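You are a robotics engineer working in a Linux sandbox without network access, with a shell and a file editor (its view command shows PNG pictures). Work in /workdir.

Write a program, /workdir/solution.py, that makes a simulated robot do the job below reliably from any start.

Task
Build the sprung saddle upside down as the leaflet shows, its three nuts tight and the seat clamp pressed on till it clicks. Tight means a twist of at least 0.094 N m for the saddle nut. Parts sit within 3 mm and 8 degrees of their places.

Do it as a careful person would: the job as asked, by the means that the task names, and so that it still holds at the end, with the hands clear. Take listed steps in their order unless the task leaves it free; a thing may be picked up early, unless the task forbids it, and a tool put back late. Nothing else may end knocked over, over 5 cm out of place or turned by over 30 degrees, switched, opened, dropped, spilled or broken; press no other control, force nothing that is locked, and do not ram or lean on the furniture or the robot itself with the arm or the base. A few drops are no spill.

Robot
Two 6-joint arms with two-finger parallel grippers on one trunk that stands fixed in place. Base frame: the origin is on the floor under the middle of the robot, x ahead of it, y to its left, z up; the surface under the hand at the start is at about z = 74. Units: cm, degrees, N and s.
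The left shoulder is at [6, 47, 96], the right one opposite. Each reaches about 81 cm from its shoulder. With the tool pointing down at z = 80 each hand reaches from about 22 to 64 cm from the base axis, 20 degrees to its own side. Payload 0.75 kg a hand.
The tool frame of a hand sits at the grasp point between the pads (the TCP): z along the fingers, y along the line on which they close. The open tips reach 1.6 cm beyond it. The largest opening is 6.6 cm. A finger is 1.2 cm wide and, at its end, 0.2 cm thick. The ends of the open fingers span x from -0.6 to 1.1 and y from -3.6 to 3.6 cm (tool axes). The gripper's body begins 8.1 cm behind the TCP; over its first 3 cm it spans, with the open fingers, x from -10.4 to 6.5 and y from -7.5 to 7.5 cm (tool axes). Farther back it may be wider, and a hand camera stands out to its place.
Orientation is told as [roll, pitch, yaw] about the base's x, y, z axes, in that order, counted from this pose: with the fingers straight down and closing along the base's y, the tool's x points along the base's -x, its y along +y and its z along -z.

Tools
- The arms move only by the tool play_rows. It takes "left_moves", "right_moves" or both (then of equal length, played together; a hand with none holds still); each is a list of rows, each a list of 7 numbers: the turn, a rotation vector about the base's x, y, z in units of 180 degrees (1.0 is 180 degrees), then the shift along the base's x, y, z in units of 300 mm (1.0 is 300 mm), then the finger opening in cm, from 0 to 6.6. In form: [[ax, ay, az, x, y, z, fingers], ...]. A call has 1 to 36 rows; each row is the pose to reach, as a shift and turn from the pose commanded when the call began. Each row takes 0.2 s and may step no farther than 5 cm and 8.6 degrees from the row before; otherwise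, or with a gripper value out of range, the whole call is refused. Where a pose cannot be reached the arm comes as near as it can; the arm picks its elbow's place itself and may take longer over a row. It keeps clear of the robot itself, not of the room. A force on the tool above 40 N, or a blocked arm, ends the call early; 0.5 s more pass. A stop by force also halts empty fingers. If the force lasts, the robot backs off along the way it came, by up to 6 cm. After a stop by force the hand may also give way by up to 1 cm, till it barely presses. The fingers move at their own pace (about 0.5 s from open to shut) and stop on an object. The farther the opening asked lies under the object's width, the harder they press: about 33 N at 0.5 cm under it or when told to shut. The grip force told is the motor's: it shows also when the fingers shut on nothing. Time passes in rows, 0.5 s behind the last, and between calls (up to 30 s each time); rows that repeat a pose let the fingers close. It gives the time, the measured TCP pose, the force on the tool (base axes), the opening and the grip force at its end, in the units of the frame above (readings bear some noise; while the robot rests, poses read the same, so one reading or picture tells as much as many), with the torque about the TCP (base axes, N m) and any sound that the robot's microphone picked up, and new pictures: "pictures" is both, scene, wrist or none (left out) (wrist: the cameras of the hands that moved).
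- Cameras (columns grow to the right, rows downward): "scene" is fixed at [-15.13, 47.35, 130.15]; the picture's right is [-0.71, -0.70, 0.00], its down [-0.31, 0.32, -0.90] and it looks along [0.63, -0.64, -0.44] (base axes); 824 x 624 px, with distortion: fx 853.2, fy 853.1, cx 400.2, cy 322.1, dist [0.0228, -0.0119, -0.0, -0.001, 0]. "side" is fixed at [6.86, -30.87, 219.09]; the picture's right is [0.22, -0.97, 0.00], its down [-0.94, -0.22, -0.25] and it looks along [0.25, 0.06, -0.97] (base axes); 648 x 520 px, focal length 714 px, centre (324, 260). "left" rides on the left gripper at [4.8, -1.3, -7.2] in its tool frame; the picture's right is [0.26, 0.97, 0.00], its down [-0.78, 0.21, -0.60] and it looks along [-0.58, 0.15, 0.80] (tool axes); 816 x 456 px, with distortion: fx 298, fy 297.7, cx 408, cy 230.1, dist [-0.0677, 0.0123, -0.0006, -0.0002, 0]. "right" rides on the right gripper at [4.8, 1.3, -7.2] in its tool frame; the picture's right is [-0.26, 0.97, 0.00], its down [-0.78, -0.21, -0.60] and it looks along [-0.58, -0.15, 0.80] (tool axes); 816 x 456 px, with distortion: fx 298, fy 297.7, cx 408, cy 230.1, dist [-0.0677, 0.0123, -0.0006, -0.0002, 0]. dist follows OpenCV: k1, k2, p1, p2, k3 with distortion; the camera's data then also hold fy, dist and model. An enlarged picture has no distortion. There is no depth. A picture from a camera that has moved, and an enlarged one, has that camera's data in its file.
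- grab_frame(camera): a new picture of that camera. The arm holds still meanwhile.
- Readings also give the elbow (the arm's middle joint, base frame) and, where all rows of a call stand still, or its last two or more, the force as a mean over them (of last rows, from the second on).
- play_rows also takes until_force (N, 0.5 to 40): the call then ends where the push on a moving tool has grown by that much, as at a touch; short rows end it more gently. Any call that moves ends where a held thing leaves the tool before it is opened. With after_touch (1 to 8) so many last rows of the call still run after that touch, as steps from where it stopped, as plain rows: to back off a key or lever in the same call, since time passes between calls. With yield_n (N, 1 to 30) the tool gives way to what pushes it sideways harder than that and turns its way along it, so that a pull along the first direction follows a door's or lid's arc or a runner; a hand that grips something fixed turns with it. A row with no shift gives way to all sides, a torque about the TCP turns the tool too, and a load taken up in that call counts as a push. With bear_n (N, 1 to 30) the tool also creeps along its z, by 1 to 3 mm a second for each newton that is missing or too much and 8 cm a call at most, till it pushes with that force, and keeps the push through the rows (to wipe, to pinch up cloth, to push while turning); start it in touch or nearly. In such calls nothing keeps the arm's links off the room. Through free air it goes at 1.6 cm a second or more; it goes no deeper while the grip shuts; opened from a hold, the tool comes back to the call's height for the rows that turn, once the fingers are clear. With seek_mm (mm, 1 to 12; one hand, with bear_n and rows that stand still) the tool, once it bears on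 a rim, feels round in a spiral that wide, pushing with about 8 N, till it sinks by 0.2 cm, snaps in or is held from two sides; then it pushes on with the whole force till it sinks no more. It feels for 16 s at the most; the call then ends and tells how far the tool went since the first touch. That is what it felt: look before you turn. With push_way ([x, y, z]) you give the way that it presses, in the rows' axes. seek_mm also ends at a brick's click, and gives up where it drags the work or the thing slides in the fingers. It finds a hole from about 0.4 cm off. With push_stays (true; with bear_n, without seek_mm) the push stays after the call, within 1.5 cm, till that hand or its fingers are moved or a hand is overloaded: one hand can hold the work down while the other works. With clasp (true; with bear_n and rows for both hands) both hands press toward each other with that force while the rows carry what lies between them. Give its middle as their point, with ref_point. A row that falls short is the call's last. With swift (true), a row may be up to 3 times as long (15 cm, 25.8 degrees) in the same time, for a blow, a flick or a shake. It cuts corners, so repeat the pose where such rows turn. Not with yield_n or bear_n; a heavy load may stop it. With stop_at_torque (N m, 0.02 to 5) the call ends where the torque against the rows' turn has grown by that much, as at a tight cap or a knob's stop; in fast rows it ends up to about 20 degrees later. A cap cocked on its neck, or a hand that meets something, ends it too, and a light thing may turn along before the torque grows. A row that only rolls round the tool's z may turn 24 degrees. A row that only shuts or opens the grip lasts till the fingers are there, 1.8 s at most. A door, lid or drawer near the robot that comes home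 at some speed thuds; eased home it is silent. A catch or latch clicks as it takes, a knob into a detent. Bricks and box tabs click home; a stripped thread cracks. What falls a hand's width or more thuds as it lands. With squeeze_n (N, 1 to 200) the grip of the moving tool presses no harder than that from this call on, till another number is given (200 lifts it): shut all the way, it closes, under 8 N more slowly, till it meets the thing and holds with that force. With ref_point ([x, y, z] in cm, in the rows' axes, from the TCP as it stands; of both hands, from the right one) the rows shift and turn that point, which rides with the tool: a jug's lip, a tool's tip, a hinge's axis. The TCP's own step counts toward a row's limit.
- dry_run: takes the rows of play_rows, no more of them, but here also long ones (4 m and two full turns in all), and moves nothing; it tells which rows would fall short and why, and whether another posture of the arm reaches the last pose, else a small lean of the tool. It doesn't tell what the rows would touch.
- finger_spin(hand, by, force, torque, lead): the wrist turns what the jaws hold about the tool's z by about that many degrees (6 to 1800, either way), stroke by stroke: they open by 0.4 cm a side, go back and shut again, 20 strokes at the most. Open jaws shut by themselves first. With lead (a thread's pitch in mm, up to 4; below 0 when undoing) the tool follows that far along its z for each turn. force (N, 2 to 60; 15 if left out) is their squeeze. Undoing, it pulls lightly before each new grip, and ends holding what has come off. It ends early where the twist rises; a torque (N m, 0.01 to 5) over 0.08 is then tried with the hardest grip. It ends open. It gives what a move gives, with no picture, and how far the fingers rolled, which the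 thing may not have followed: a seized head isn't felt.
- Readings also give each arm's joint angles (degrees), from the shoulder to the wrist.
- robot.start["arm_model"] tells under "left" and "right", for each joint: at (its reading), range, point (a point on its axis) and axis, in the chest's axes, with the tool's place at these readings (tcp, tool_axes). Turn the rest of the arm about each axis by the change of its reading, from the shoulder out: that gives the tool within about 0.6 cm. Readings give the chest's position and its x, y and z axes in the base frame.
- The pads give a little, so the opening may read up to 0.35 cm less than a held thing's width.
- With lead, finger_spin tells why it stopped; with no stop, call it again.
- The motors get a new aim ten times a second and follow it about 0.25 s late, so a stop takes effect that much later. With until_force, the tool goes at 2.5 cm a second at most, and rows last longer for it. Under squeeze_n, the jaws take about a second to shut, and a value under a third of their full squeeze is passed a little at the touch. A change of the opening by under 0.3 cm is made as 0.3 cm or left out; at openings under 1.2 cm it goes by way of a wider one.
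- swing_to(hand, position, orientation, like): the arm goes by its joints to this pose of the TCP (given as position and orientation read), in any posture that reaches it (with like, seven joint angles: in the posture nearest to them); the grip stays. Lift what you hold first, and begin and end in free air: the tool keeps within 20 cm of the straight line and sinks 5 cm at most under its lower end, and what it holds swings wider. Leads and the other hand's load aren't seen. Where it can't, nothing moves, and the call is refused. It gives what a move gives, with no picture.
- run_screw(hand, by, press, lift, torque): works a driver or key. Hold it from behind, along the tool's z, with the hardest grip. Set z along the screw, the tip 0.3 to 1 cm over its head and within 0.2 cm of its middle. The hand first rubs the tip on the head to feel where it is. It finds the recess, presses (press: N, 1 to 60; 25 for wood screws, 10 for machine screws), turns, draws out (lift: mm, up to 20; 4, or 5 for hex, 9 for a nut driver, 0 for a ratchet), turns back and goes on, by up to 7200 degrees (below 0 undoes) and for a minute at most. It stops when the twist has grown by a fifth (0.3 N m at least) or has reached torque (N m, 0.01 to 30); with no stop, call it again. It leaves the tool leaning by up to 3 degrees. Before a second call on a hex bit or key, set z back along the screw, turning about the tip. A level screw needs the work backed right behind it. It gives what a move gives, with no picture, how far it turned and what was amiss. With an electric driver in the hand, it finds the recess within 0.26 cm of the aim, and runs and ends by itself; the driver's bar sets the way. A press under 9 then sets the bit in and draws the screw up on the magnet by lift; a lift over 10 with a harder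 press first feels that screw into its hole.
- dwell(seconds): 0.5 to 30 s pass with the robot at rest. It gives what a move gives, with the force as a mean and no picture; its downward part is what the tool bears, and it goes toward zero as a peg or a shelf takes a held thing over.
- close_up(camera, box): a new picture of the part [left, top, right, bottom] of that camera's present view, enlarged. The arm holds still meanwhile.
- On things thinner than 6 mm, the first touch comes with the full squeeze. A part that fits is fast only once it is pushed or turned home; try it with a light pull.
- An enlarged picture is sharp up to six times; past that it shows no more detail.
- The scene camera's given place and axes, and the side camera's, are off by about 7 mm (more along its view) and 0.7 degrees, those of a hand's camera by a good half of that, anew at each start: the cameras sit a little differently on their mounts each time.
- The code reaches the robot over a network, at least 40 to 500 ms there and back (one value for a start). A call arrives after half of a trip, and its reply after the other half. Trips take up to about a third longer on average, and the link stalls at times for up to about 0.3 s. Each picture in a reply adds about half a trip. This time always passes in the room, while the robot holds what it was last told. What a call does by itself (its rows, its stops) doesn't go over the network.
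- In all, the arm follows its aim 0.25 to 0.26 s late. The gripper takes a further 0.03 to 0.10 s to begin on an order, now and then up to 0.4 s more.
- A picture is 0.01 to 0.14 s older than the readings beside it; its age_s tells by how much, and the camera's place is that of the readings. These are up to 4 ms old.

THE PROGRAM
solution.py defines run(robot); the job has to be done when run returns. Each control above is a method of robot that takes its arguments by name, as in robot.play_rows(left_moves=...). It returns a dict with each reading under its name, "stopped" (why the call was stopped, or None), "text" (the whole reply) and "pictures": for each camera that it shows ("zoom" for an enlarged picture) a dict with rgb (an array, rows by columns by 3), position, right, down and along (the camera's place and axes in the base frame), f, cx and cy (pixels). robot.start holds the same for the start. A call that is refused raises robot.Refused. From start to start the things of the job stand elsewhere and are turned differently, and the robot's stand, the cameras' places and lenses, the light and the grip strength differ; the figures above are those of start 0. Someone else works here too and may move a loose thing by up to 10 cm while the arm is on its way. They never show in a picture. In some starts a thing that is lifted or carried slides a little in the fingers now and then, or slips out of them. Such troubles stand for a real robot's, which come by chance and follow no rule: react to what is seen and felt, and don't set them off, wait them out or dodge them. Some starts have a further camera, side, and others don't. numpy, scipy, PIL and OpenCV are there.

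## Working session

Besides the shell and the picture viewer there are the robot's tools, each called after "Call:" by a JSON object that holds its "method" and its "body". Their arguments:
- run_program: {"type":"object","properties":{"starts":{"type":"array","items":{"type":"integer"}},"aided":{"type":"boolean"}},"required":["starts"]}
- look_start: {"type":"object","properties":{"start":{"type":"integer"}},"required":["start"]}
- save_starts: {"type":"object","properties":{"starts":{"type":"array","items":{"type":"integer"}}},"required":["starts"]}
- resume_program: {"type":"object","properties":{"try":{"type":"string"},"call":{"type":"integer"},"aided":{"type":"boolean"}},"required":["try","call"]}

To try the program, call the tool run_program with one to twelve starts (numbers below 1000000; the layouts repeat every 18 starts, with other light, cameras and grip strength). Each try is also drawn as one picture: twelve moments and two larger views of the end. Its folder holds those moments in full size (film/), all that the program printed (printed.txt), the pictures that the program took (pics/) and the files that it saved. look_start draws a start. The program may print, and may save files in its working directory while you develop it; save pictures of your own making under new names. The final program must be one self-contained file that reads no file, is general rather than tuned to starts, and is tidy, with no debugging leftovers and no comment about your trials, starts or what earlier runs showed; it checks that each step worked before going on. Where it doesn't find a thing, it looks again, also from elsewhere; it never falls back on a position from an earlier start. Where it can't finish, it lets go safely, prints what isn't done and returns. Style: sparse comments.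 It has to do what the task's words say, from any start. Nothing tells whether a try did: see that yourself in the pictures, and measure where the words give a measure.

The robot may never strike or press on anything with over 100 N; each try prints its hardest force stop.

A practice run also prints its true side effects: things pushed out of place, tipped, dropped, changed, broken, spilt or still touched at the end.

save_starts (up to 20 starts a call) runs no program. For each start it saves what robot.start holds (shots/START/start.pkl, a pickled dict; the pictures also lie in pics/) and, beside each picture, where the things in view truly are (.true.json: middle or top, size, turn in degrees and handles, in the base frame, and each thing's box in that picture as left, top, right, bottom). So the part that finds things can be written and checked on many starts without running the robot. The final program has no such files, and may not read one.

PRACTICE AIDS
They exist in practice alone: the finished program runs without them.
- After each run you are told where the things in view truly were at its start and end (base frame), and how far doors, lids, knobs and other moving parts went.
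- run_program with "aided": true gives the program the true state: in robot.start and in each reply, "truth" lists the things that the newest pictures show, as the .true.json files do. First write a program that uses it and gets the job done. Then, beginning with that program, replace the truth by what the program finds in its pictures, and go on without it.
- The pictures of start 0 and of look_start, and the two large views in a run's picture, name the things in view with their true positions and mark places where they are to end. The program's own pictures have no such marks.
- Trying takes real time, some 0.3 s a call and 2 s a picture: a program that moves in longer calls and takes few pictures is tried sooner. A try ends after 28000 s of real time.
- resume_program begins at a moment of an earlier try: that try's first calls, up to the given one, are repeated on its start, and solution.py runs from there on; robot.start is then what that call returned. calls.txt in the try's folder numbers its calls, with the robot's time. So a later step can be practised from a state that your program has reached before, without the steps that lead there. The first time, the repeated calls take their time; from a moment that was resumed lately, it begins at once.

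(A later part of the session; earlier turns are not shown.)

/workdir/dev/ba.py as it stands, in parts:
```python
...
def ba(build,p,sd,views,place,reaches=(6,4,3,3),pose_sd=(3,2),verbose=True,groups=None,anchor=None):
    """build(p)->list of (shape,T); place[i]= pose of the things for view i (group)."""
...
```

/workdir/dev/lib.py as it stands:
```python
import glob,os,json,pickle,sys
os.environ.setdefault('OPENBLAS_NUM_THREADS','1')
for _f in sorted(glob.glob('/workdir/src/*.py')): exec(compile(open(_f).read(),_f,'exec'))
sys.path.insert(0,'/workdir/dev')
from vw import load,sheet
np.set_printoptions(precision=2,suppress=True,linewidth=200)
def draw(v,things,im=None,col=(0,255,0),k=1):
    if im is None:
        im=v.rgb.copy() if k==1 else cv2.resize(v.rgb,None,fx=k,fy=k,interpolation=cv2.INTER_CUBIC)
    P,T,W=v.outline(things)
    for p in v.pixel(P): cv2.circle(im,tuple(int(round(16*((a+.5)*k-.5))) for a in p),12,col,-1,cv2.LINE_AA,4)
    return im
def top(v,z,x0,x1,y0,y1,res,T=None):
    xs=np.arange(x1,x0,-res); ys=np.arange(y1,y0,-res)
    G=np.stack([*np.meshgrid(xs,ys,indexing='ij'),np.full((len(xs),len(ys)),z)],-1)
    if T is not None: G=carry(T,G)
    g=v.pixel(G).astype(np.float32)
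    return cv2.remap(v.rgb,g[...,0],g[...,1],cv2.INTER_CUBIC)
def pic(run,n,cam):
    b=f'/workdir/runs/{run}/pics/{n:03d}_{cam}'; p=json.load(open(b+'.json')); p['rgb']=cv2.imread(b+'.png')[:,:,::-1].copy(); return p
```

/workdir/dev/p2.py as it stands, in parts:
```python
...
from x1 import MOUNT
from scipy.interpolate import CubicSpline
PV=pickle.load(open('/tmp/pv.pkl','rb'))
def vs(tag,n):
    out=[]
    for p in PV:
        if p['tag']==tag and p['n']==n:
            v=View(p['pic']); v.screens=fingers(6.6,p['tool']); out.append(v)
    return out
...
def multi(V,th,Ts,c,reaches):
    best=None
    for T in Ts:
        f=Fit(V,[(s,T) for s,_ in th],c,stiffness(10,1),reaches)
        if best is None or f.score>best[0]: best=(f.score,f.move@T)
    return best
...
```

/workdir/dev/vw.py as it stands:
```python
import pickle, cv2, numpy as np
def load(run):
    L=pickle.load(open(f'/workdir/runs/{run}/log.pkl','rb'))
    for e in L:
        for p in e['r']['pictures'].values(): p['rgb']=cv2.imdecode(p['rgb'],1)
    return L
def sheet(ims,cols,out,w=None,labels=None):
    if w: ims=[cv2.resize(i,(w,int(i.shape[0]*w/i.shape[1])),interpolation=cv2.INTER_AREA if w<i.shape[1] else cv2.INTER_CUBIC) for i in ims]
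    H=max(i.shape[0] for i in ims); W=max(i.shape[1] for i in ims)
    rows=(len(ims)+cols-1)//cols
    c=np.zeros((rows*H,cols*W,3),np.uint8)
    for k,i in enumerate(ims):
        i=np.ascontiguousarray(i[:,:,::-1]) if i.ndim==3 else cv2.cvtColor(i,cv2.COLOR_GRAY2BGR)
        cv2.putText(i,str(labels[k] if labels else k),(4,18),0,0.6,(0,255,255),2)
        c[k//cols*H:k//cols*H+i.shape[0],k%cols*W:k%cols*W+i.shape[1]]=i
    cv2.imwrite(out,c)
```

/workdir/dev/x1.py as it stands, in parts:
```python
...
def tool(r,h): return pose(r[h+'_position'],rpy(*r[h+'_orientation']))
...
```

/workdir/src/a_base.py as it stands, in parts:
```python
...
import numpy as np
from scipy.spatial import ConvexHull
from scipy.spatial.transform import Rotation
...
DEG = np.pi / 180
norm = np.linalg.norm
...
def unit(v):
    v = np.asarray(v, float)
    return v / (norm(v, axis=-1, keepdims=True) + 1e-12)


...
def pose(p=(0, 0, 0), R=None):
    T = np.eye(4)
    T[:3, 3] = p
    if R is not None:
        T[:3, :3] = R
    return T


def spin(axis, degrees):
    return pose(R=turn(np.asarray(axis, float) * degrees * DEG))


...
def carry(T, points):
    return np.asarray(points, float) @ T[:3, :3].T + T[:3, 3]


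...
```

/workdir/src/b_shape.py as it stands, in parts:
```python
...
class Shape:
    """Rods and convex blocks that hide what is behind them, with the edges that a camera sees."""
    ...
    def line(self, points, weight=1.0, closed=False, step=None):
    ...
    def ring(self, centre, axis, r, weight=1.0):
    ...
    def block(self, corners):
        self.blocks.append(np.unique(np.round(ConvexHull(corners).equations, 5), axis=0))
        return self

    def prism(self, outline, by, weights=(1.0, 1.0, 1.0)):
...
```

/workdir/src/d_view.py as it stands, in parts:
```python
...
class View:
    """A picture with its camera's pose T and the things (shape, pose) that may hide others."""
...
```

View /tmp/a.png

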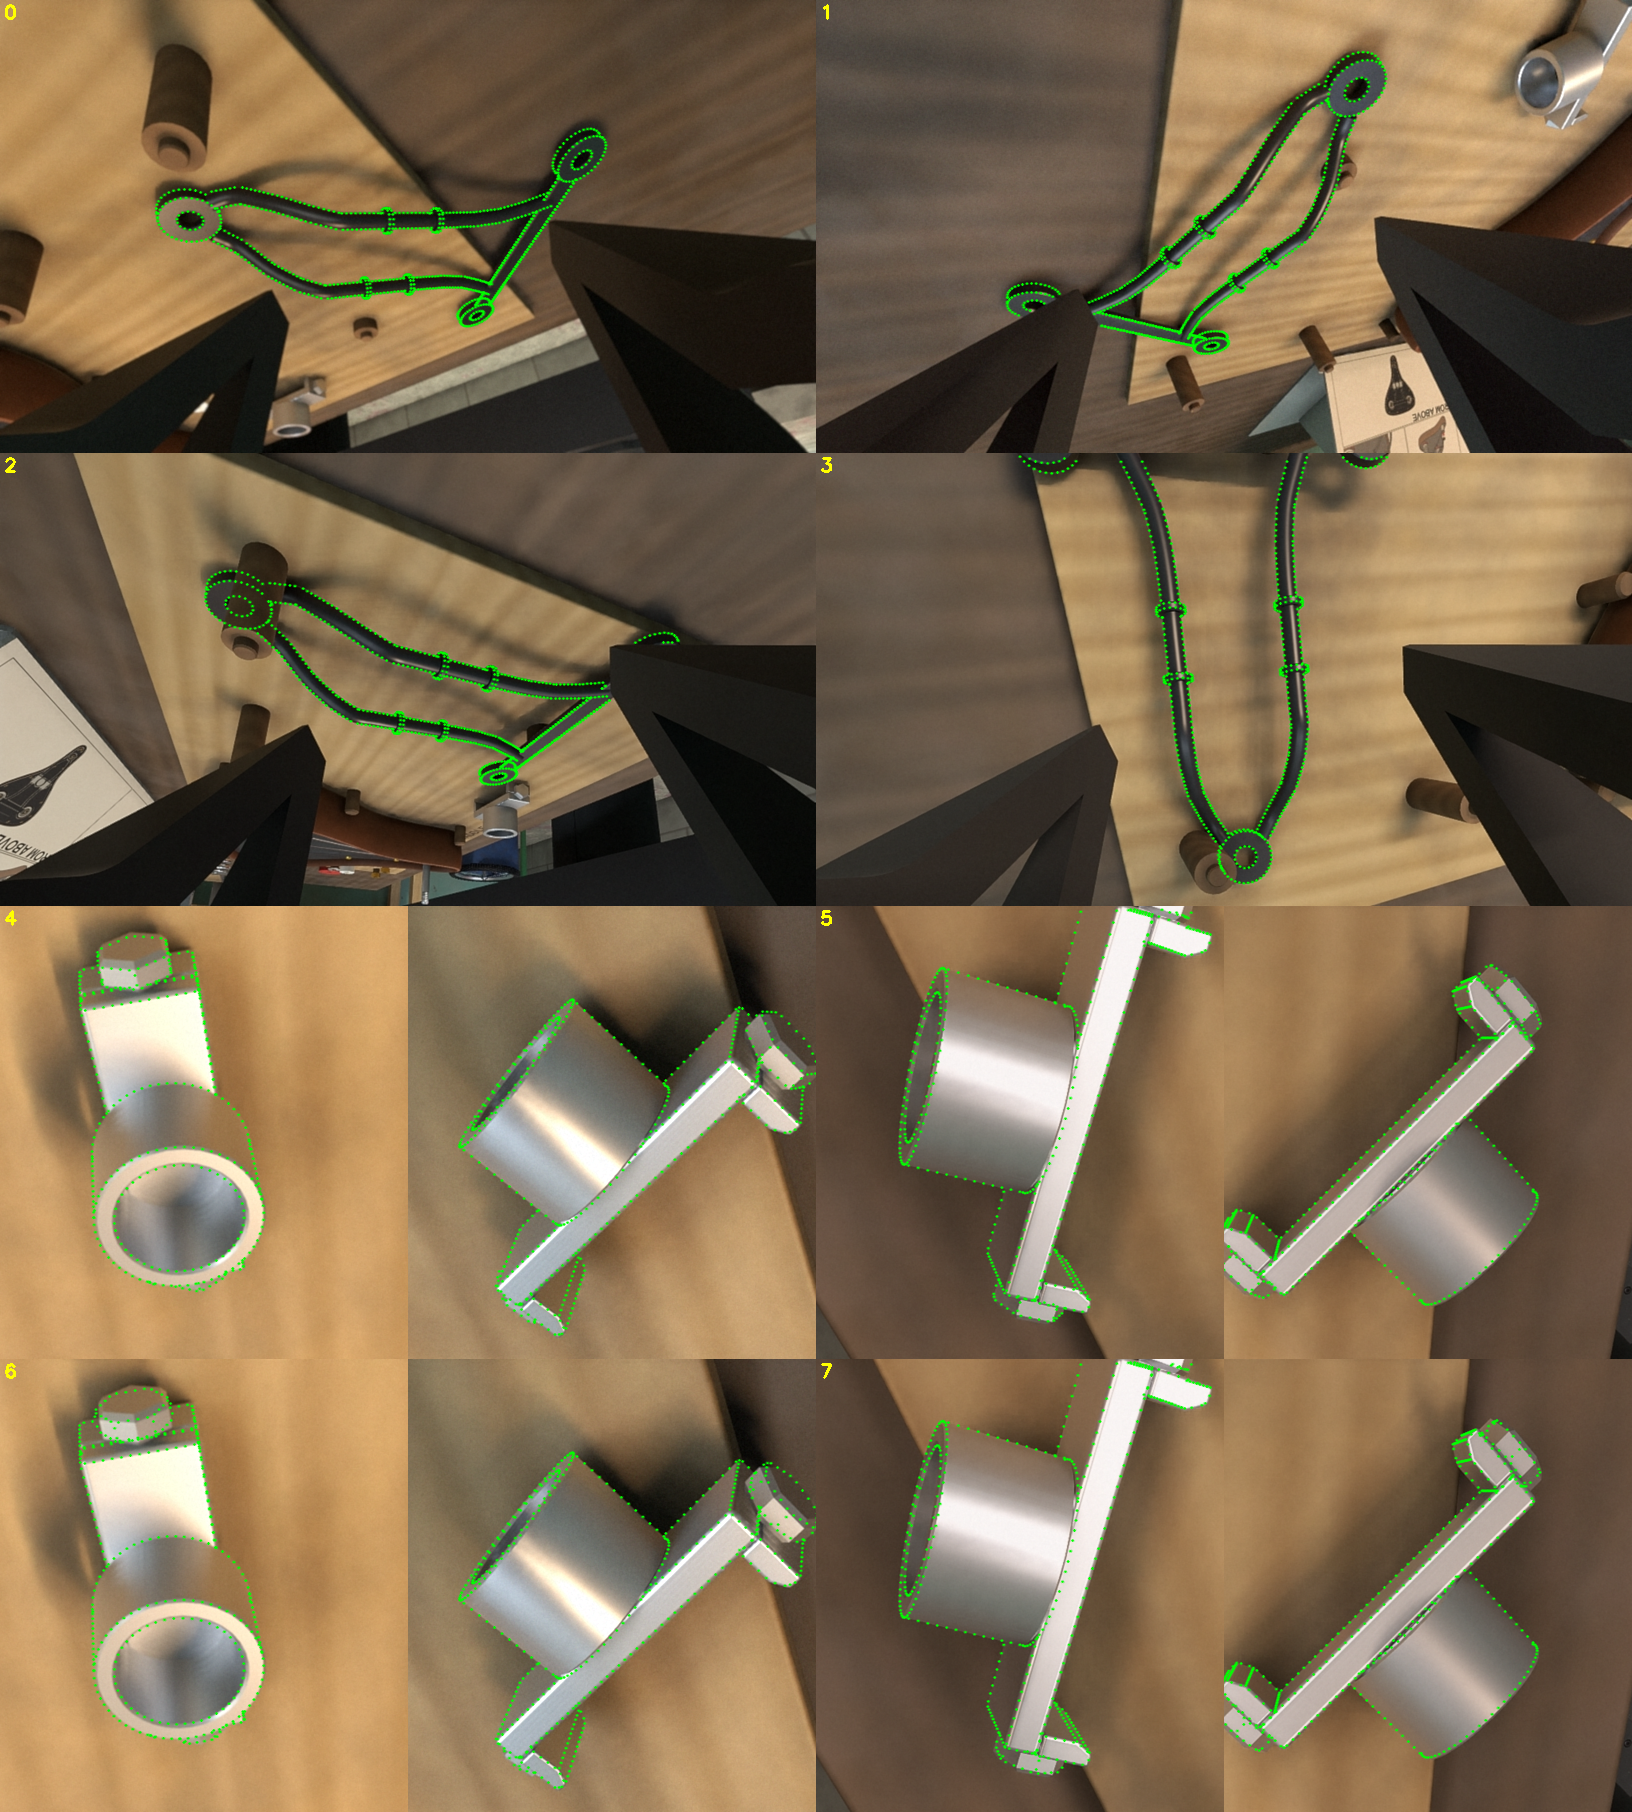

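```bash
cd /workdir/dev; python - <<'E'
from lib import *
PV=pickle.load(open('/tmp/pv.pkl','rb'))
S=[p['pic']['rgb'][:,180:636] for p in PV if p['tag']=='coil springz']; print(len(S))
A=[p['pic']['rgb'][:,180:636] for p in PV if p['tag']=='nose spacerz']; print(len(A))
N=[p['pic']['rgb'] for p in PV if p['tag']=='nutsz']; print(len(N))
sheet(S[0:9:2]+S[9:10]+[A[0],A[1],A[4],A[7]]+[N[1][:,:456],N[5][:,300:756]],4,'/tmp/a.png')
E
```

```text
9
9
16
```

View /tmp/a.png

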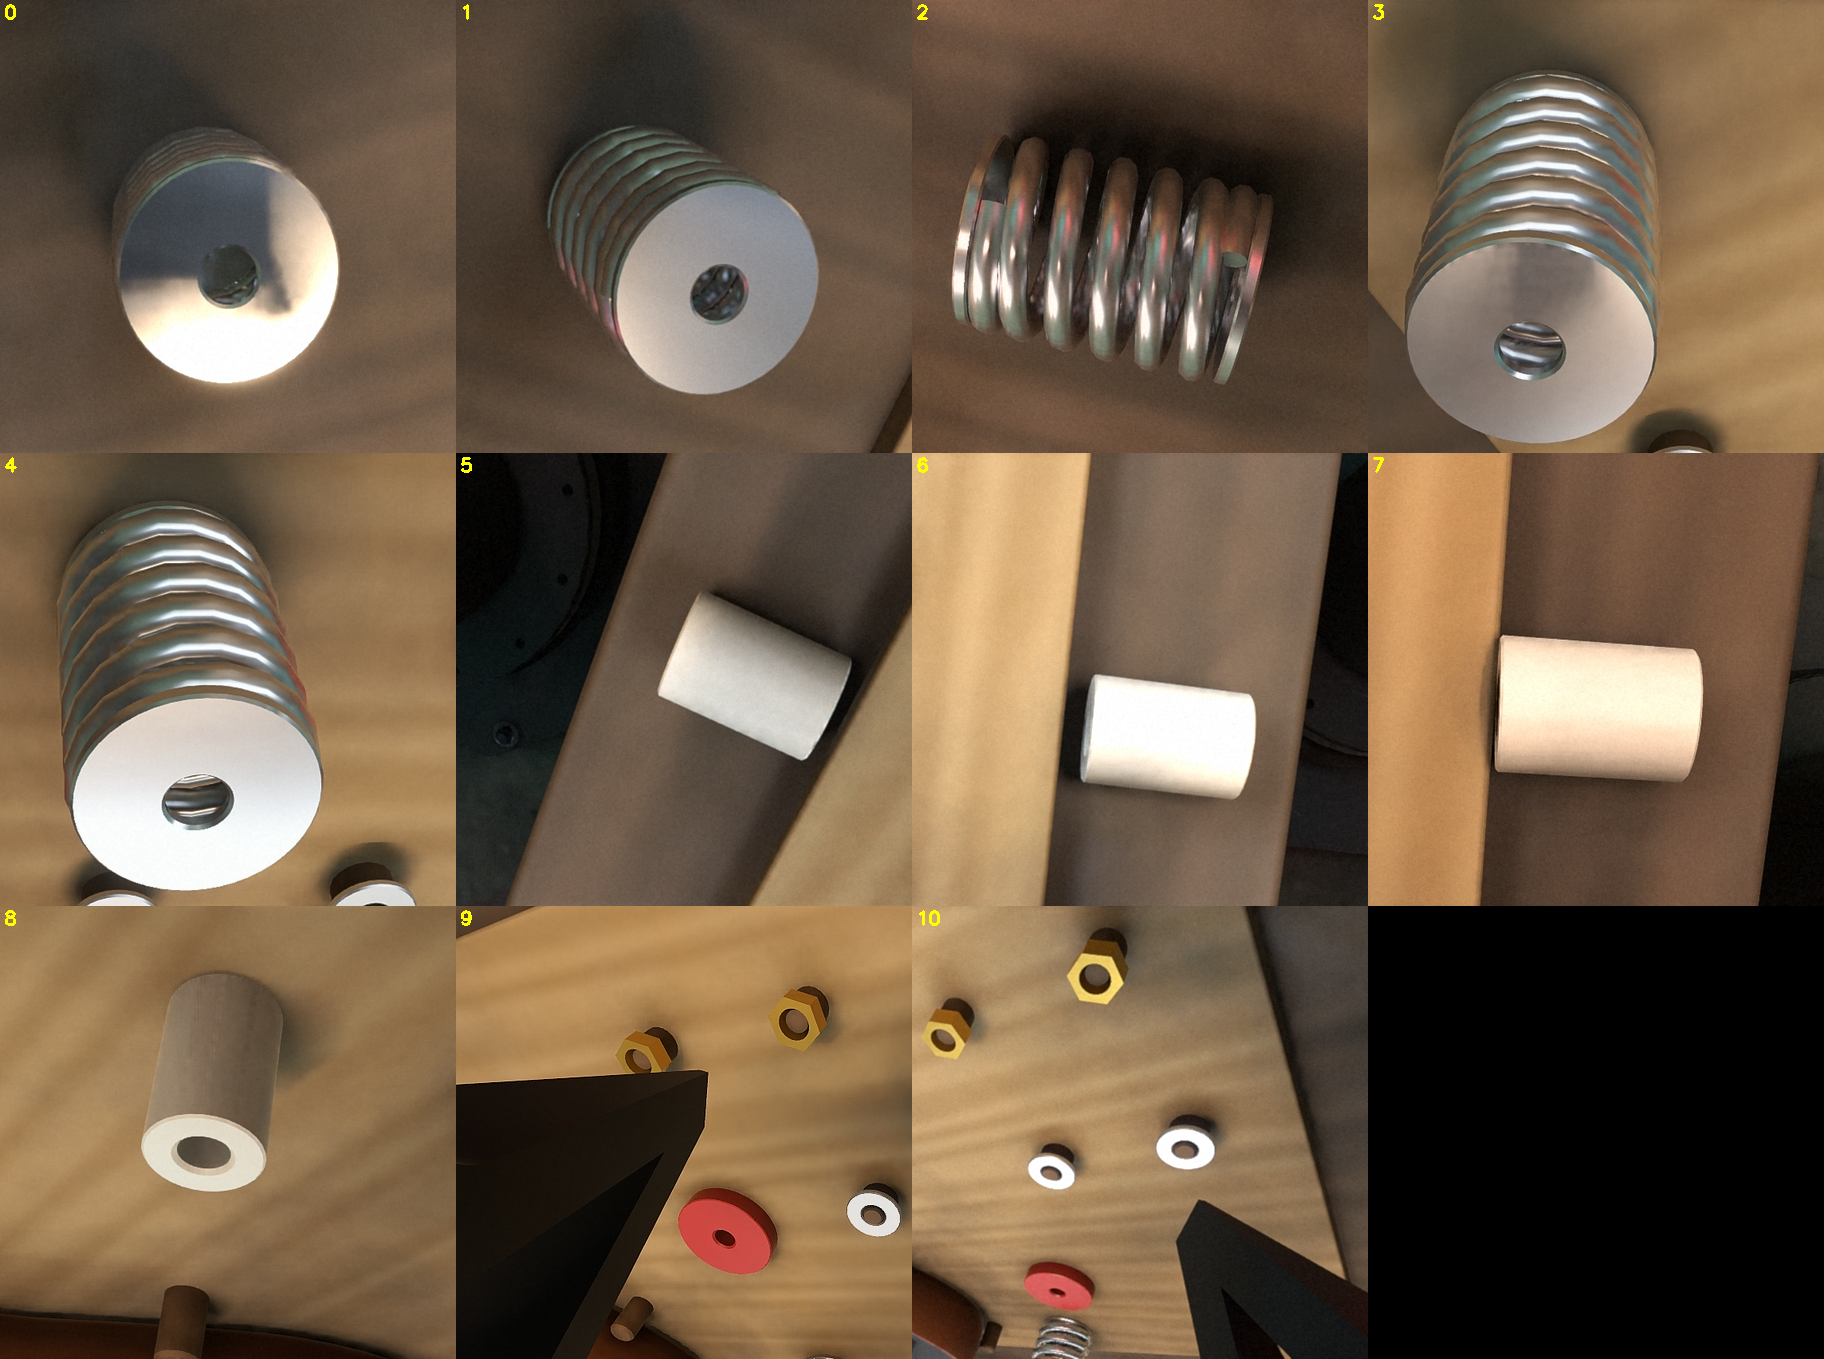

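```bash
cd /workdir/dev; cat > p3.py <<'E'
from p2 import *
BOARD={1:(39.5,-17,0),3:(44.5,-7,0),5:(44.5,-22,0),13:(44.5,-12,0)}
def spring(p):
    s=Shape(.15).rod(Z*0,Z*p[3],p[0],p[1],flank=0).rod(Z*(5-p[3]),Z*5,p[0],p[1],flank=0).rod(Z*.3,Z*4.7,p[2],rims=(0,0),flank=.5); return [(s,np.eye(4))]
def spacer(p): return [(Shape(.12).rod(Z*0,Z*3,p[0],p[1]),np.eye(4))]
ims=[]
for name,f,p0,h,cases in(('coil spring',spring,[1.72,.5,1.78,.2],2.5,((3,(55.3,33.3,76.5),0,0),(5,(58.4,15.5,75.7),1,90),(13,(47.9,16.2,77.4),0,0))),('nose spacer',spacer,[1,.5],1.5,((3,(27.5,19.1,75),-90,90),(5,(28,-4.4,75),-88,90),(13,(41,6,76.4),0,0)))):
    V=[];G=[];pl=[]
    for n,c,yaw,tilt in cases:
        c=np.array(c); Ts=[pose(c)@spin(Z,yaw+a)@spin(X,tilt)@pose((0,0,-h)) for a in(0,90)]
        sc,T=multi(vs(name,n),f(p0),Ts,c,(6,4,3)); print(n,sc,carry(T,[0,0,h]),T[:3,2])
        for v in vs(name+'z',n): V.append(v); G.append(len(pl)); pl.append(T)
    p,sd=ba(f,p0,np.full(len(p0),.1),V,pl,reaches=(14,10,8,6,4,3,3,3),groups=G,pose_sd=(.3,.03)); print(p)
    ims+=[np.hstack([draw(V[j],[(s,pl[j]) for s,T in f(p)])[:,204:612] for j in i]) for i in((4,6),)]
def small(p):
    s=Shape(.1)
    for y in(23.5,29): s.rod((-3.5,y,75.7),(-3.5,y,75.9),p[0],p[1],flank=0).rod((-3.5,y,74.9),(-3.5,y,75.7),p[2],rims=(1,0))
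    for y in(18,23.5,29): s.prism([[-10.5+p[3]*np.cos(a),y+p[3]*np.sin(a),75.7] for a in np.arange(6)*np.pi/3],Z*p[6],(.5,1,.5)).ring(np.array([-10.5,y,75.7+p[6]]),Z,p[4]).rod((-10.5,y,74.9),(-10.5,y,75.7),p[5],rims=(1,0))
    return [(s,np.eye(4))]
def pegs(p):
    s=Shape(.15)
    for x,y,z in((p[0],p[1],p[2]),(p[0],p[3],p[2]),(p[4],p[5],p[6])): s.rod((x,y,74.9),(x,y,z),p[7]).rod((x,y,z),(x,y,z+p[9]),p[8])
    return [(s,np.eye(4))]
for tag,f,p0,sd0 in(('nutsz',small,[1,.47,.7,.75,.4,.55,.62],.1),('framez',pegs,[9.9,-17.2,78.5,-28.8,-6.1,-23,75.7,.8,.35,.4],.3)):
    V=[];pl=[]
    for n in BOARD:
        for v in vs(tag,n): V.append(v); pl.append(pose(BOARD[n]))
    p,sd=ba(f,p0,np.full(len(p0),sd0),V,pl,reaches=(10,8,6,4,3,3),pose_sd=(.003,.003) if tag=='framez' else (.1,.03)); print(p)
    ims+=[draw(V[j],[(s,pl[j]) for s,T in f(p)]) for j in(0,5)]
sheet(ims,2,'/tmp/a.png')
E
python p3.py
```

```text
3 0.5393111081109182 [55.34 33.45 76.53] [ 0.   -0.05  1.  ]
5 0.4476254187942453 [58.41 15.55 75.77] [ 0.02 -0.99 -0.1 ]
13 0.5208163976584494 [47.92 16.21 77.37] [-0.   -0.02  1.  ]
reach 14 score 0.395
reach 10 score 0.43
reach 8 score 0.457
reach 6 score 0.475
reach 4 score 0.496
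reach 3 score 0.502
reach 3 score 0.503
reach 3 score 0.504
views [0.5  0.5  0.54 0.33 0.39 0.37 0.58 0.52 0.62]
[1.69 0.49 1.77 0.23]
3 0.7408757041930961 [27.57 19.06 75.05] [-1.  0. -0.]
5 0.8087415875845928 [27.97 -4.38 75.01] [-1.   -0.04  0.02]
13 0.6727786067796124 [40.99  5.95 76.35] [0.01 0.03 1.  ]
reach 14 score 0.696
reach 10 score 0.735
reach 8 score 0.749
reach 6 score 0.755
reach 4 score 0.755
reach 3 score 0.754
reach 3 score 0.753
reach 3 score 0.754
views [0.82 0.72 0.73 0.84 0.76 0.75 0.66 0.64 0.92]
[1.   0.43]
reach 10 score 0.794
reach 8 score 0.812
reach 6 score 0.816
reach 4 score 0.815
reach 3 score 0.815
reach 3 score 0.815
views [0.83 0.81 0.69 0.83 0.81 0.79 0.79 0.72 0.81 0.84 0.8  0.74 0.82 0.85 0.83 0.74]
[0.97 0.46 0.69 0.76 0.42 0.55 0.64]
reach 10 score 0.204
reach 8 score 0.437
reach 6 score 0.533
reach 4 score 0.612
reach 3 score 0.629
reach 3 score 0.643
views [0.74 0.78 0.75 0.67 0.74 0.71 0.51 0.56 0.67 0.54 0.53 0.62 0.35 0.73 0.   0.66 0.66 0.76 0.52 0.63 0.51 0.4  0.61 0.72 0.77 0.64 0.66 0.56]
[  9.71 -17.71  78.52 -29.33  -6.33 -23.5   75.72   0.79   0.37   0.39]
```

View /tmp/a.png

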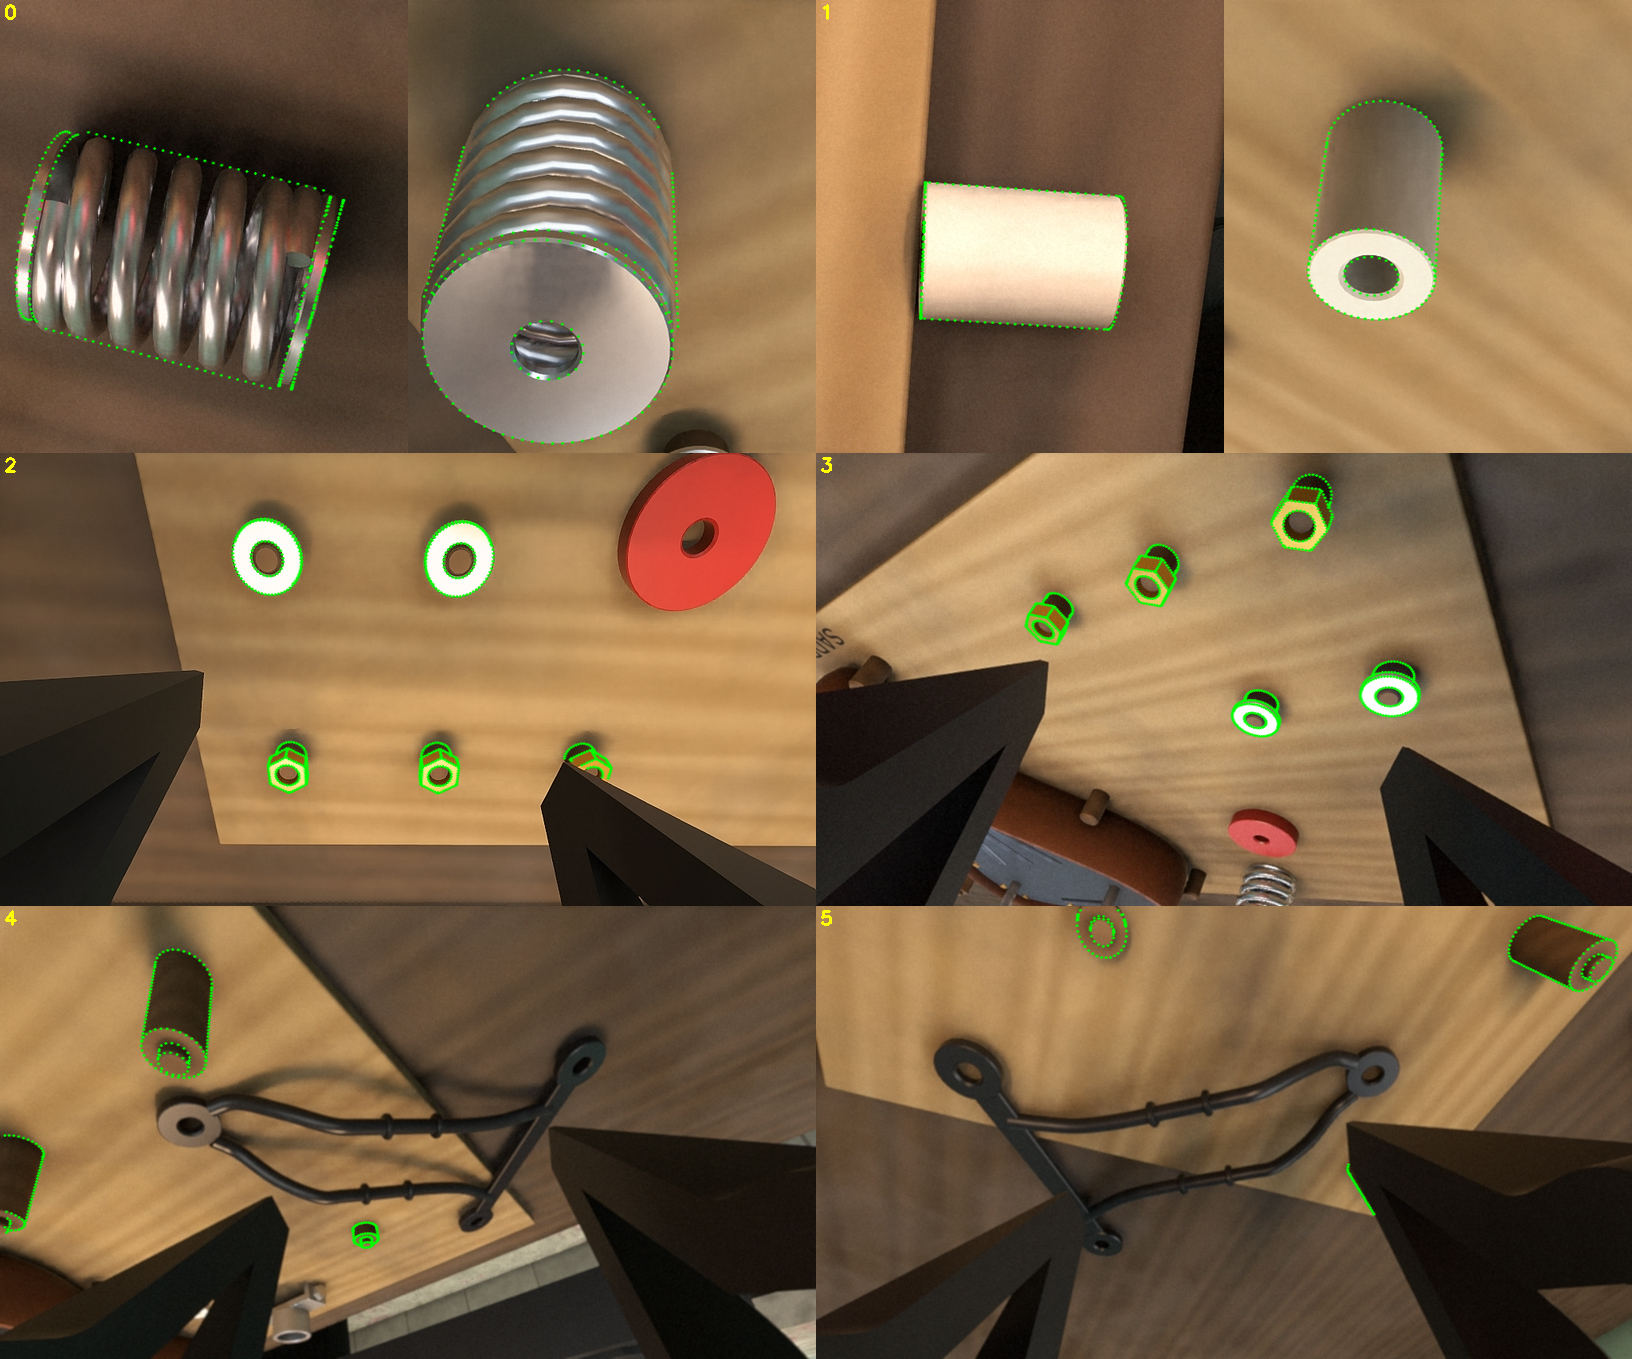

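```bash
cd /workdir/dev; python - <<'E'
from lib import *
ims=[]
for n,c in((4,'side'),(1,'side'),(4,'scene'),(7,'scene'),(11,'scene'),(16,'scene')):
    f=f'/workdir/shots/{n}/pics/000_{c}.png'
    if os.path.exists(f): ims.append((255*(cv2.imread(f)[:,:,::-1]/255.)**.7).astype(np.uint8))
sheet(ims,3,'/tmp/a.png',w=660)
for n in range(18):
    T={}
    for f in glob.glob(f'/workdir/shots/{n}/pics/*.true.json'):
        for t in json.load(open(f))['things']: T[t['name']]=t
    r=pickle.load(open(f'/workdir/shots/{n}/start.pkl','rb'))
    l=T.get('saddle leaflet'); print(n,np.array(l['centre'])-T['saddle board']['centre'] if l else None,l and l['yaw'],r['chest position'],r['left_position'],r['right_position'],list(r['pictures']))
E
```

```text
0 None None [0.0, -0.0, 96.02] [33.04, 12.7, 103.7] [31.15, -16.82, 106.54] ['scene', 'right', 'left', 'side']
1 [29.3  3.1 10.9] -92.0 [-0.0, 0.02, 95.99] [28.3, 6.41, 104.42] [35.07, -22.74, 107.57] ['scene', 'right', 'left', 'side']
2 [29.3 -0.4 10.9] -96.0 [0.01, 0.01, 96.0] [30.21, 18.52, 109.32] [34.96, -5.04, 97.3] ['scene', 'right', 'left', 'side']
3 [29.8  7.4 10.9] -98.0 [-0.01, -0.01, 95.98] [32.3, 35.82, 105.57] [35.32, 0.03, 97.28] ['scene', 'right', 'left', 'side']
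4 [29.7  5.7 10.9] -95.0 [-0.0, -0.01, 95.98] [32.89, 13.2, 105.56] [31.9, -15.33, 104.32] ['scene', 'right', 'left', 'side']
5 [29.8  8.8 10.9] -85.0 [-0.01, 0.01, 95.99] [32.7, 13.58, 105.24] [41.44, -24.44, 102.16] ['scene', 'right', 'left', 'side']
6 [27.7  1.5 10.9] -91.0 [-0.02, -0.0, 95.99] [31.89, 15.39, 102.44] [32.39, -14.33, 101.17] ['scene', 'right', 'left', 'side']
7 None None [0.01, 0.02, 95.99] [32.86, 13.23, 104.12] [32.57, -13.93, 104.95] ['scene', 'right', 'left', 'side']
8 None None [0.0, -0.0, 95.99] [32.77, 13.49, 100.69] [33.24, -12.09, 104.93] ['scene', 'right', 'left', 'side']
9 None None [-0.02, -0.0, 96.01] [36.01, 21.25, 106.22] [32.5, -14.11, 105.66] ['scene', 'right', 'left', 'side']
10 [27.3 11.4 10.9] -91.0 [-0.01, 0.01, 96.0] [32.86, 13.14, 102.95] [38.31, -16.8, 97.44] ['scene', 'right', 'left', 'side']
11 None None [0.0, 0.0, 96.01] [27.55, 9.25, 107.26] [32.7, -13.59, 101.7] ['scene', 'right', 'left', 'side']
12 None None [0.01, 0.0, 96.0] [33.11, 12.59, 99.71] [30.73, -17.6, 109.61] ['scene', 'right', 'left', 'side']
13 [28.9  2.6 10.9] -86.0 [0.0, 0.01, 96.0] [29.12, 20.24, 110.24] [34.01, -9.76, 100.95] ['scene', 'right', 'left', 'side']
14 [27.   1.5 10.9] -90.0 [-0.0, 0.0, 96.01] [31.85, 15.53, 102.96] [34.36, -8.59, 99.38] ['scene', 'right', 'left', 'side']
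15 None None [0.01, 0.0, 95.99] [31.02, 17.06, 109.09] [27.28, -9.91, 106.54] ['scene', 'right', 'left', 'side']
16 [27.   6.2 10.9] -90.0 [-0.01, -0.0, 96.0] [32.66, 13.75, 100.82] [35.66, -21.93, 104.98] ['scene', 'right', 'left', 'side']
17 [29.8  0.  10.9] -88.0 [-0.01, -0.02, 96.0] [30.26, 18.39, 107.37] [34.34, -8.43, 97.48] ['scene', 'right', 'left', 'side']
```

View /tmp/a.png

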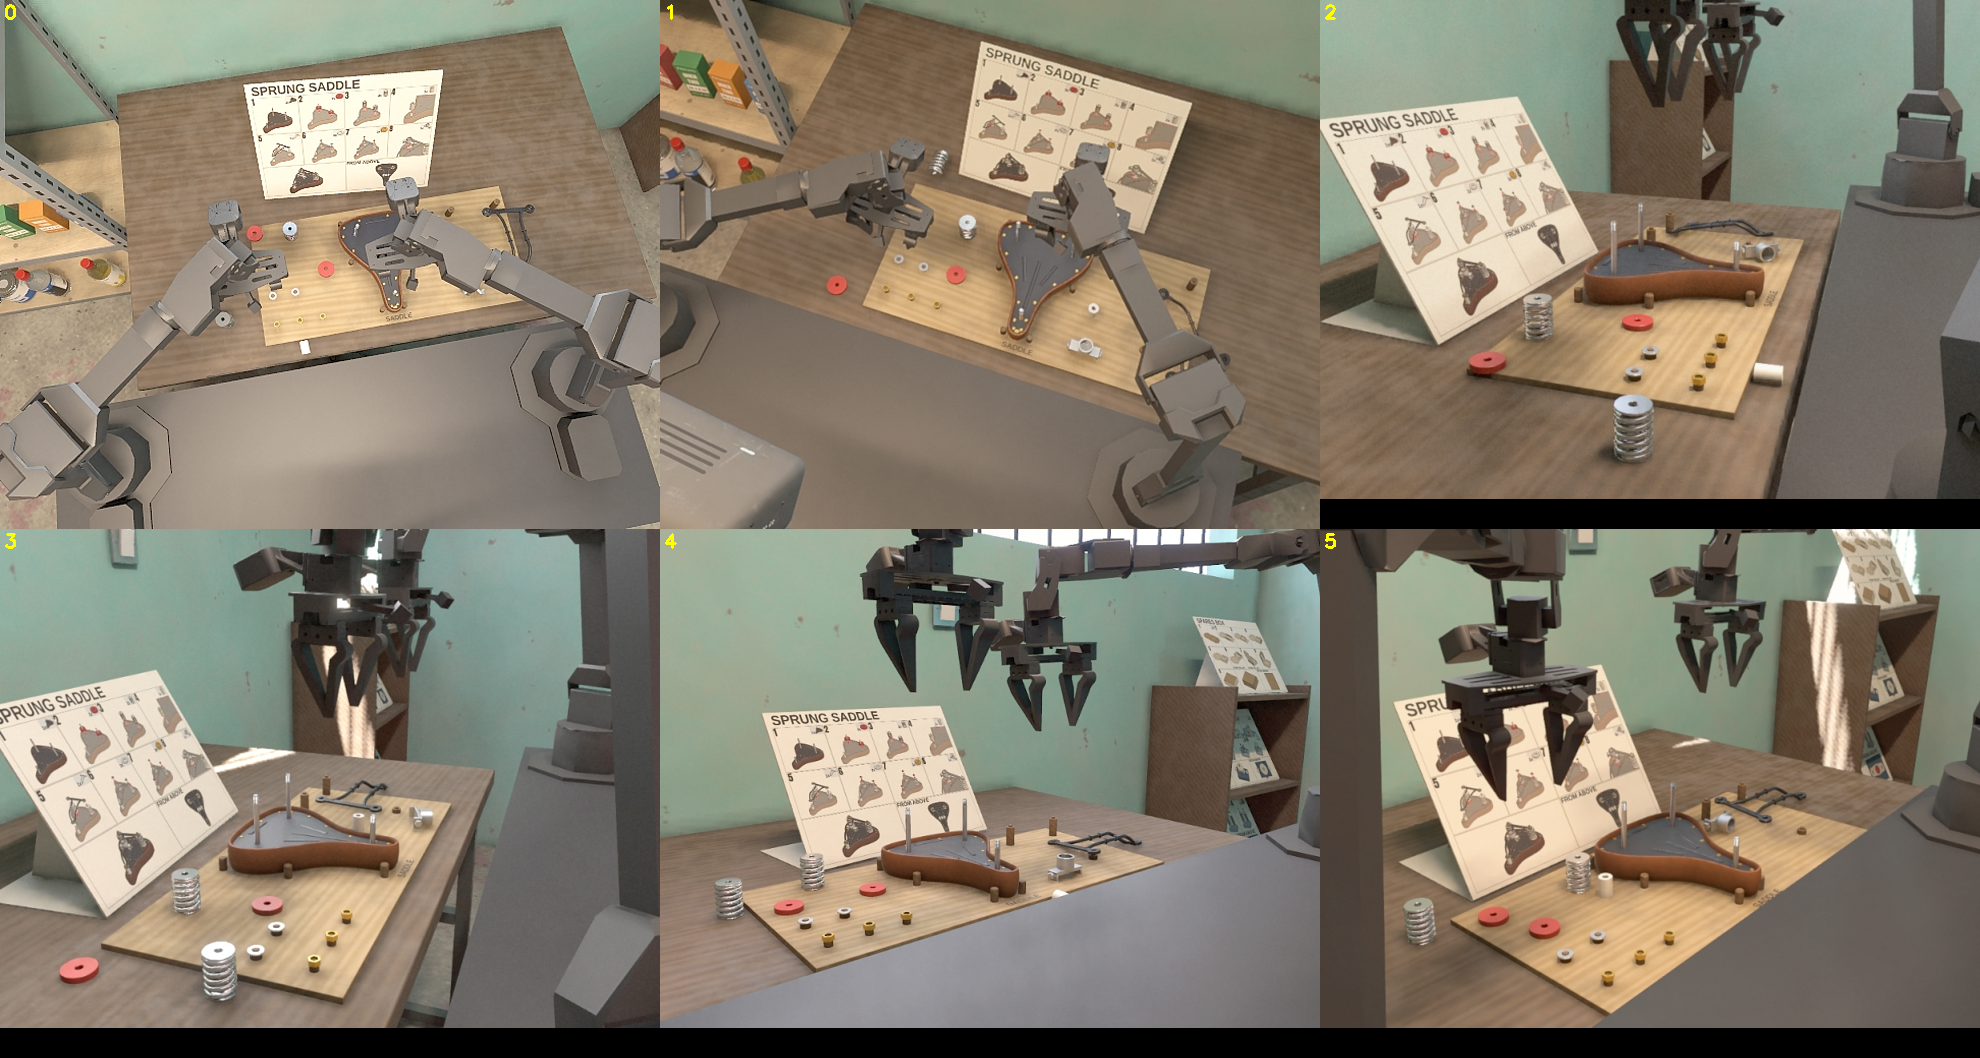

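```bash
cd /workdir; cat > src/c_models.py <<'E'


# ---------------------------------------------------------------- models
# Everything is placed in the board's frame: its middle is the origin, heights count from the floor.

TABLE, BOARD_TOP, PLATE, TIP = 74.0, 74.9, 78.5, 1.6
STUDS = {"left": np.array([7.2, 6.8, 86.1]), "right": np.array([7.2, -4.8, 86.1]), "nose": np.array([-8.8, 1.0, 83.1])}
NUT_PEGS = [np.array([-10.5, y, 75.7]) for y in (18.0, 23.5, 29.0)]
WASHER_PEGS = [np.array([-3.5, y, 75.7]) for y in (23.5, 29.0)]


def finger(side):
    def corner(front, outer, z):
        back = TIP - z
        return np.array([0.87 + 0.204 * back if front else -0.12 - 0.338 * back,
                         side * (0.092 * back + outer * (0.146 + 0.336 * back)), z])

    shape = Shape(0.15).block([corner(front, outer, z) for front in (0, 1) for outer in (0, 1) for z in (TIP, -5)])
    shape.block(corners((-2.9, 2.75), (side * 0.6, side * 2.6), (-5, -8)))
    shape.line([corner(0, 0, -4), corner(0, 0, TIP)]).line([corner(1, 1, TIP), corner(1, 1, -3.8)])
    shape.line([corner(0, 0, TIP), corner(1, 0, TIP), corner(1, 1, TIP)], step=0.05)
    return shape.rod((1.91, side * 0.6, -5.02), (1.91, side * 2.55, -5.02), 0.89, rims=(0, 0.3))


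def fingers(opening, T=np.eye(4)):
    return [(shape, T @ pose((0, side * opening / 2, 0))) for side, shape in FINGERS.items()]


def gripper_body():
    shape = Shape(1.0)
    for spans in (((-3, 3), (-7.5, 7.5), (-8.1, -11.3)), ((-10.6, 0), (-2.6, 2.6), (-9.8, -16)),
                  ((2, 6.8), (-3, 3), (-6.3, -10)), ((-3.5, 3.5), (-3.5, 3.5), (-11, -23))):
        shape.block(corners(*spans))
    return shape


def hexagon(r):
    return r * np.array([[np.cos(a), np.sin(a), 0] for a in np.arange(6) * 60 * DEG])


def board():
    shape = Shape(0.3).block(corners((-15, 15), (-32.5, 32.5), (TABLE, BOARD_TOP)))
    shape.line([(x, y, BOARD_TOP) for x, y in ((-15, -32.5), (15, -32.5), (15, 32.5), (-15, 32.5))], closed=True, step=0.5)
    pegs = [(x, 1 + side * y, 76.83, 0.58) for x, y in ((11.5, 8.76), (1.41, 7.89), (-11.46, 2.72)) for side in (1, -1)]
    pegs += [(*peg, 0.55) for peg in NUT_PEGS] + [(*peg, 0.7) for peg in WASHER_PEGS]
    for x, y, z, r in pegs:
        shape.rod((x, y, BOARD_TOP), (x, y, z), r, rims=(1, 0.3))
    for x, y, z in ((9.7, -17.7, 78.5), (9.7, -29.3, 78.5), (-6.3, -23.5, 75.7)):
        shape.rod((x, y, BOARD_TOP), (x, y, z), 0.8).rod((x, y, z), (x, y, z + 0.4), 0.37, rims=(0, 0.5), flank=0)
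    return shape


def saddle():
    shape = Shape(0.2)
    rivets = [(10.73, 5.2), (10.85, -1.88), (9.51, 9.22), (9.81, -6.82), (7.39, 9.75), (8.03, -7.83), (3.49, 8.0),
              (4.3, -6.61), (-0.89, 4.43), (0.04, -3.22), (-5.76, 2.42), (-4.86, -0.64), (-9.52, 2.04), (-8.9, -0.1),
              (-11.25, 1.67), (-11.08, 0.24)]
    for x, y in rivets:
        shape.ring(np.array([x, y, 78.63]), Z, 0.26)
    for top in STUDS.values():
        shape.rod((*top[:2], PLATE), top - 0.1 * Z, 0.4, rims=(0.3, 0), flank=0.5).ring(top, Z, 0.31)
    for a, b in (((-6.6, 1), (4, 1)), ((-1, 2.58), (4, 4.42)), ((-1, -0.58), (4, -2.42)), ((10, 3.8), (10, -1.8))):
        for side in (0.3, -0.3):
            shape.line(np.c_[[a, b], [PLATE, PLATE]] + side * np.cross(Z, unit([*np.subtract(b, a), 0])), 0.3, step=0.4)
    half = np.array([(11.43, 0), (11.34, 2.72), (11.04, 5.5), (10.52, 7.45), (9.77, 8.8), (8.37, 9.5), (6.71, 9.42),
                     (4.82, 8.84), (2.89, 7.65), (0.88, 6.08), (-1.06, 4.45), (-2.77, 3.25), (-4.67, 2.52),
                     (-6.79, 2.03), (-9.16, 1.84), (-10.97, 1.62), (-12.04, 1.15), (-12.58, 0)])
    knots = np.vstack([half, half[-2::-1] * [1, -1]]) + [0.22, 1.0]
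    way = np.r_[0, np.cumsum(norm(np.diff(knots, axis=0), axis=1) ** 0.5)]
    rim, at = CubicSpline(way, knots, bc_type="periodic"), np.linspace(0, way[-1], 160, endpoint=False)

    def loop(out, z):
        return np.c_[rim(at) + out * unit(rim(at, 1))[:, ::-1] * [1, -1], np.full(len(at), z)]

    shape.line(loop(0, 79.28), closed=True, step=0.4).line(loop(0.29, 79.28), 0.5, closed=True, step=0.4)
    loops = np.array([loop(0.08, PLATE), loop(0.08, 79.25), loop(0.24, 79.25), loop(0.5, 76.5)])
    for i in range(0, len(at), 5):
        shape.block(loops[:, [i, (i + 5) % len(at)]].reshape(-1, 3))
    for outline in (((11.2, 6), (8.2, 9.3), (5.2, 8.5), (-2.3, 3)), ((-2, 2.3), (-12, 1.5))):
        shape.block([(x, 1 + side * y, z) for x, y in outline for side in (1, -1) for z in (75.5, PLATE)])
    return shape


def leaflet():
    face = np.array([[-9.65, -21, TABLE], [-9.65, 21, TABLE], [3.75, 21, 100.5], [3.75, -21, 100.5]])
    return Shape(0.8).line(face, closed=True).block(np.vstack([face, face[:2] + 19.3 * X]))


def rail_frame():
    shape = Shape(0.2).box((-0.58, -4.8, 0.08), (0.58, 4.8, 0.42), (0.5, 1, 0))
    for eye in FRAME_EYES:
        shape.rod(eye, eye + 0.5 * Z, 1.17, 0.48)
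    rail = np.array([(0, 3.44, 0.26), (-1.3, 2.88, 0.3), (-2.6, 2.42, 0.29), (-4, 2.22, 0.29), (-10.7, 2.2, 0.29),
                     (-11.8, 2.15, -0.23), (-13, 1.93, -1.12), (-14.1, 1.45, -2.14), (-15.1, 0.91, -2.46)])
    for side in (1, -1):
        for a, b in itertools.pairwise(rail * [1, side, 1]):
            shape.rod(a, b, 0.32, rims=(0, 0))
        for x in (-6.17, -8.61):
            shape.rod((x - 0.09, side * 2.2, 0.29), (x + 0.09, side * 2.2, 0.29), 0.52, rims=(0.5, 0.5))
    return shape


def seat_clamp():
    shape = Shape(0.15).box((-2.97, -0.98, -0.77), (2.97, 0.98, -0.24)).rod(-0.24 * Z, 1.75 * Z, 1.45)
    shape.ring(1.75 * Z, Z, 1.11)
    for side in (1, -1):
        jaw = [(side * x, -0.98, z) for x, z in ((2.98, -0.77), (2.98, -1.72), (2.77, -1.72), (2.63, -1.43), (2.63, -0.77))]
        shape.prism(jaw, 1.96 * Y, (1, 1, 0.5))
        shape.prism(hexagon(0.66)[:, ::-1] + [side * 3.11, 0, -0.97], side * 0.33 * X, (0.5, 0.5, 0.5))
    return shape


def coil_spring():
    shape = Shape(0.15).rod(-2.2 * Z, 2.2 * Z, 1.77, rims=(0, 0), flank=0.5)
    for side in (1, -1):
        shape.rod(side * 2.28 * Z, side * 2.5 * Z, 1.69, rims=(0.4, 1), flank=0).ring(side * 2.5 * Z, Z, 0.49, 1.5)
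    return shape


def hex_nut():
    shape = Shape(0.08).prism(hexagon(0.755) - 0.32 * Z, 0.64 * Z, (1, 1, 0.5))
    return shape.ring(0.32 * Z, Z, 0.42).ring(-0.32 * Z, Z, 0.42)


def disc(r, height, hole, step):
    return Shape(step).rod(-height / 2 * Z, height / 2 * Z, r, hole, flank=height > 0.5)


FINGERS = {side: finger(side) for side in (1, -1)}
FRAME_EYES = np.array([(0, 5.8, 0), (0, -5.8, 0), (-16, 0, -2.8)])
BODY, BOARD, SADDLE, LEAFLET = gripper_body(), board(), saddle(), leaflet()
E
python - <<'E'
import re
s=open('/workdir/src/a_base.py').read()
s=s.replace("from scipy.spatial import ConvexHull","from scipy.interpolate import CubicSpline\nfrom scipy.spatial import ConvexHull")
s+='''

def corners(xs, ys, zs):
    return np.array(list(itertools.product(xs, ys, zs)), float)
'''
open('/workdir/src/a_base.py','w').write(s)
E
cd dev; cat > h1.py <<'E'
from x1 import *
ims=[]
for n,box in((7,(250,0,620,300)),(16,(60,40,430,340)),(11,(230,0,600,300)),(4,(300,0,670,300))):
    r=pickle.load(open(f'/workdir/shots/{n}/start.pkl','rb')); v=View(r['pictures']['scene']); k=2.4
    im=cv2.resize((255*(v.rgb/255.)**.6).astype(np.uint8),None,fx=k,fy=k,interpolation=cv2.INTER_CUBIC); s=Shape(.3)
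    for sp in (((-3, 3), (-7.5, 7.5), (-8.1, -11.3)), ((-10.6, 0), (-2.6, 2.6), (-9.8, -16)),((2, 6.8), (-3, 3), (-6.3, -10)), ((-3.5, 3.5), (-3.5, 3.5), (-11, -23))): s.box([min(a) for a in sp],[max(a) for a in sp])
    im=draw(v,[(s,tool(r,'left'))]+fingers(6.6,tool(r,'left')),im,k=k)
    sl=Shape(1).line([(18,-60,83.3),(18,60,83.3)]); im=draw(v,[(sl,np.eye(4))],im,k=k)
    ims.append(im[int(box[1]*k):int(box[3]*k),int(box[0]*k):int(box[2]*k)] if n!=4 else cv2.resize(im,None,fx=.45,fy=.45))
sheet(ims,2,'/tmp/a.png')
E
python h1.py
```

```text
(no output)
```

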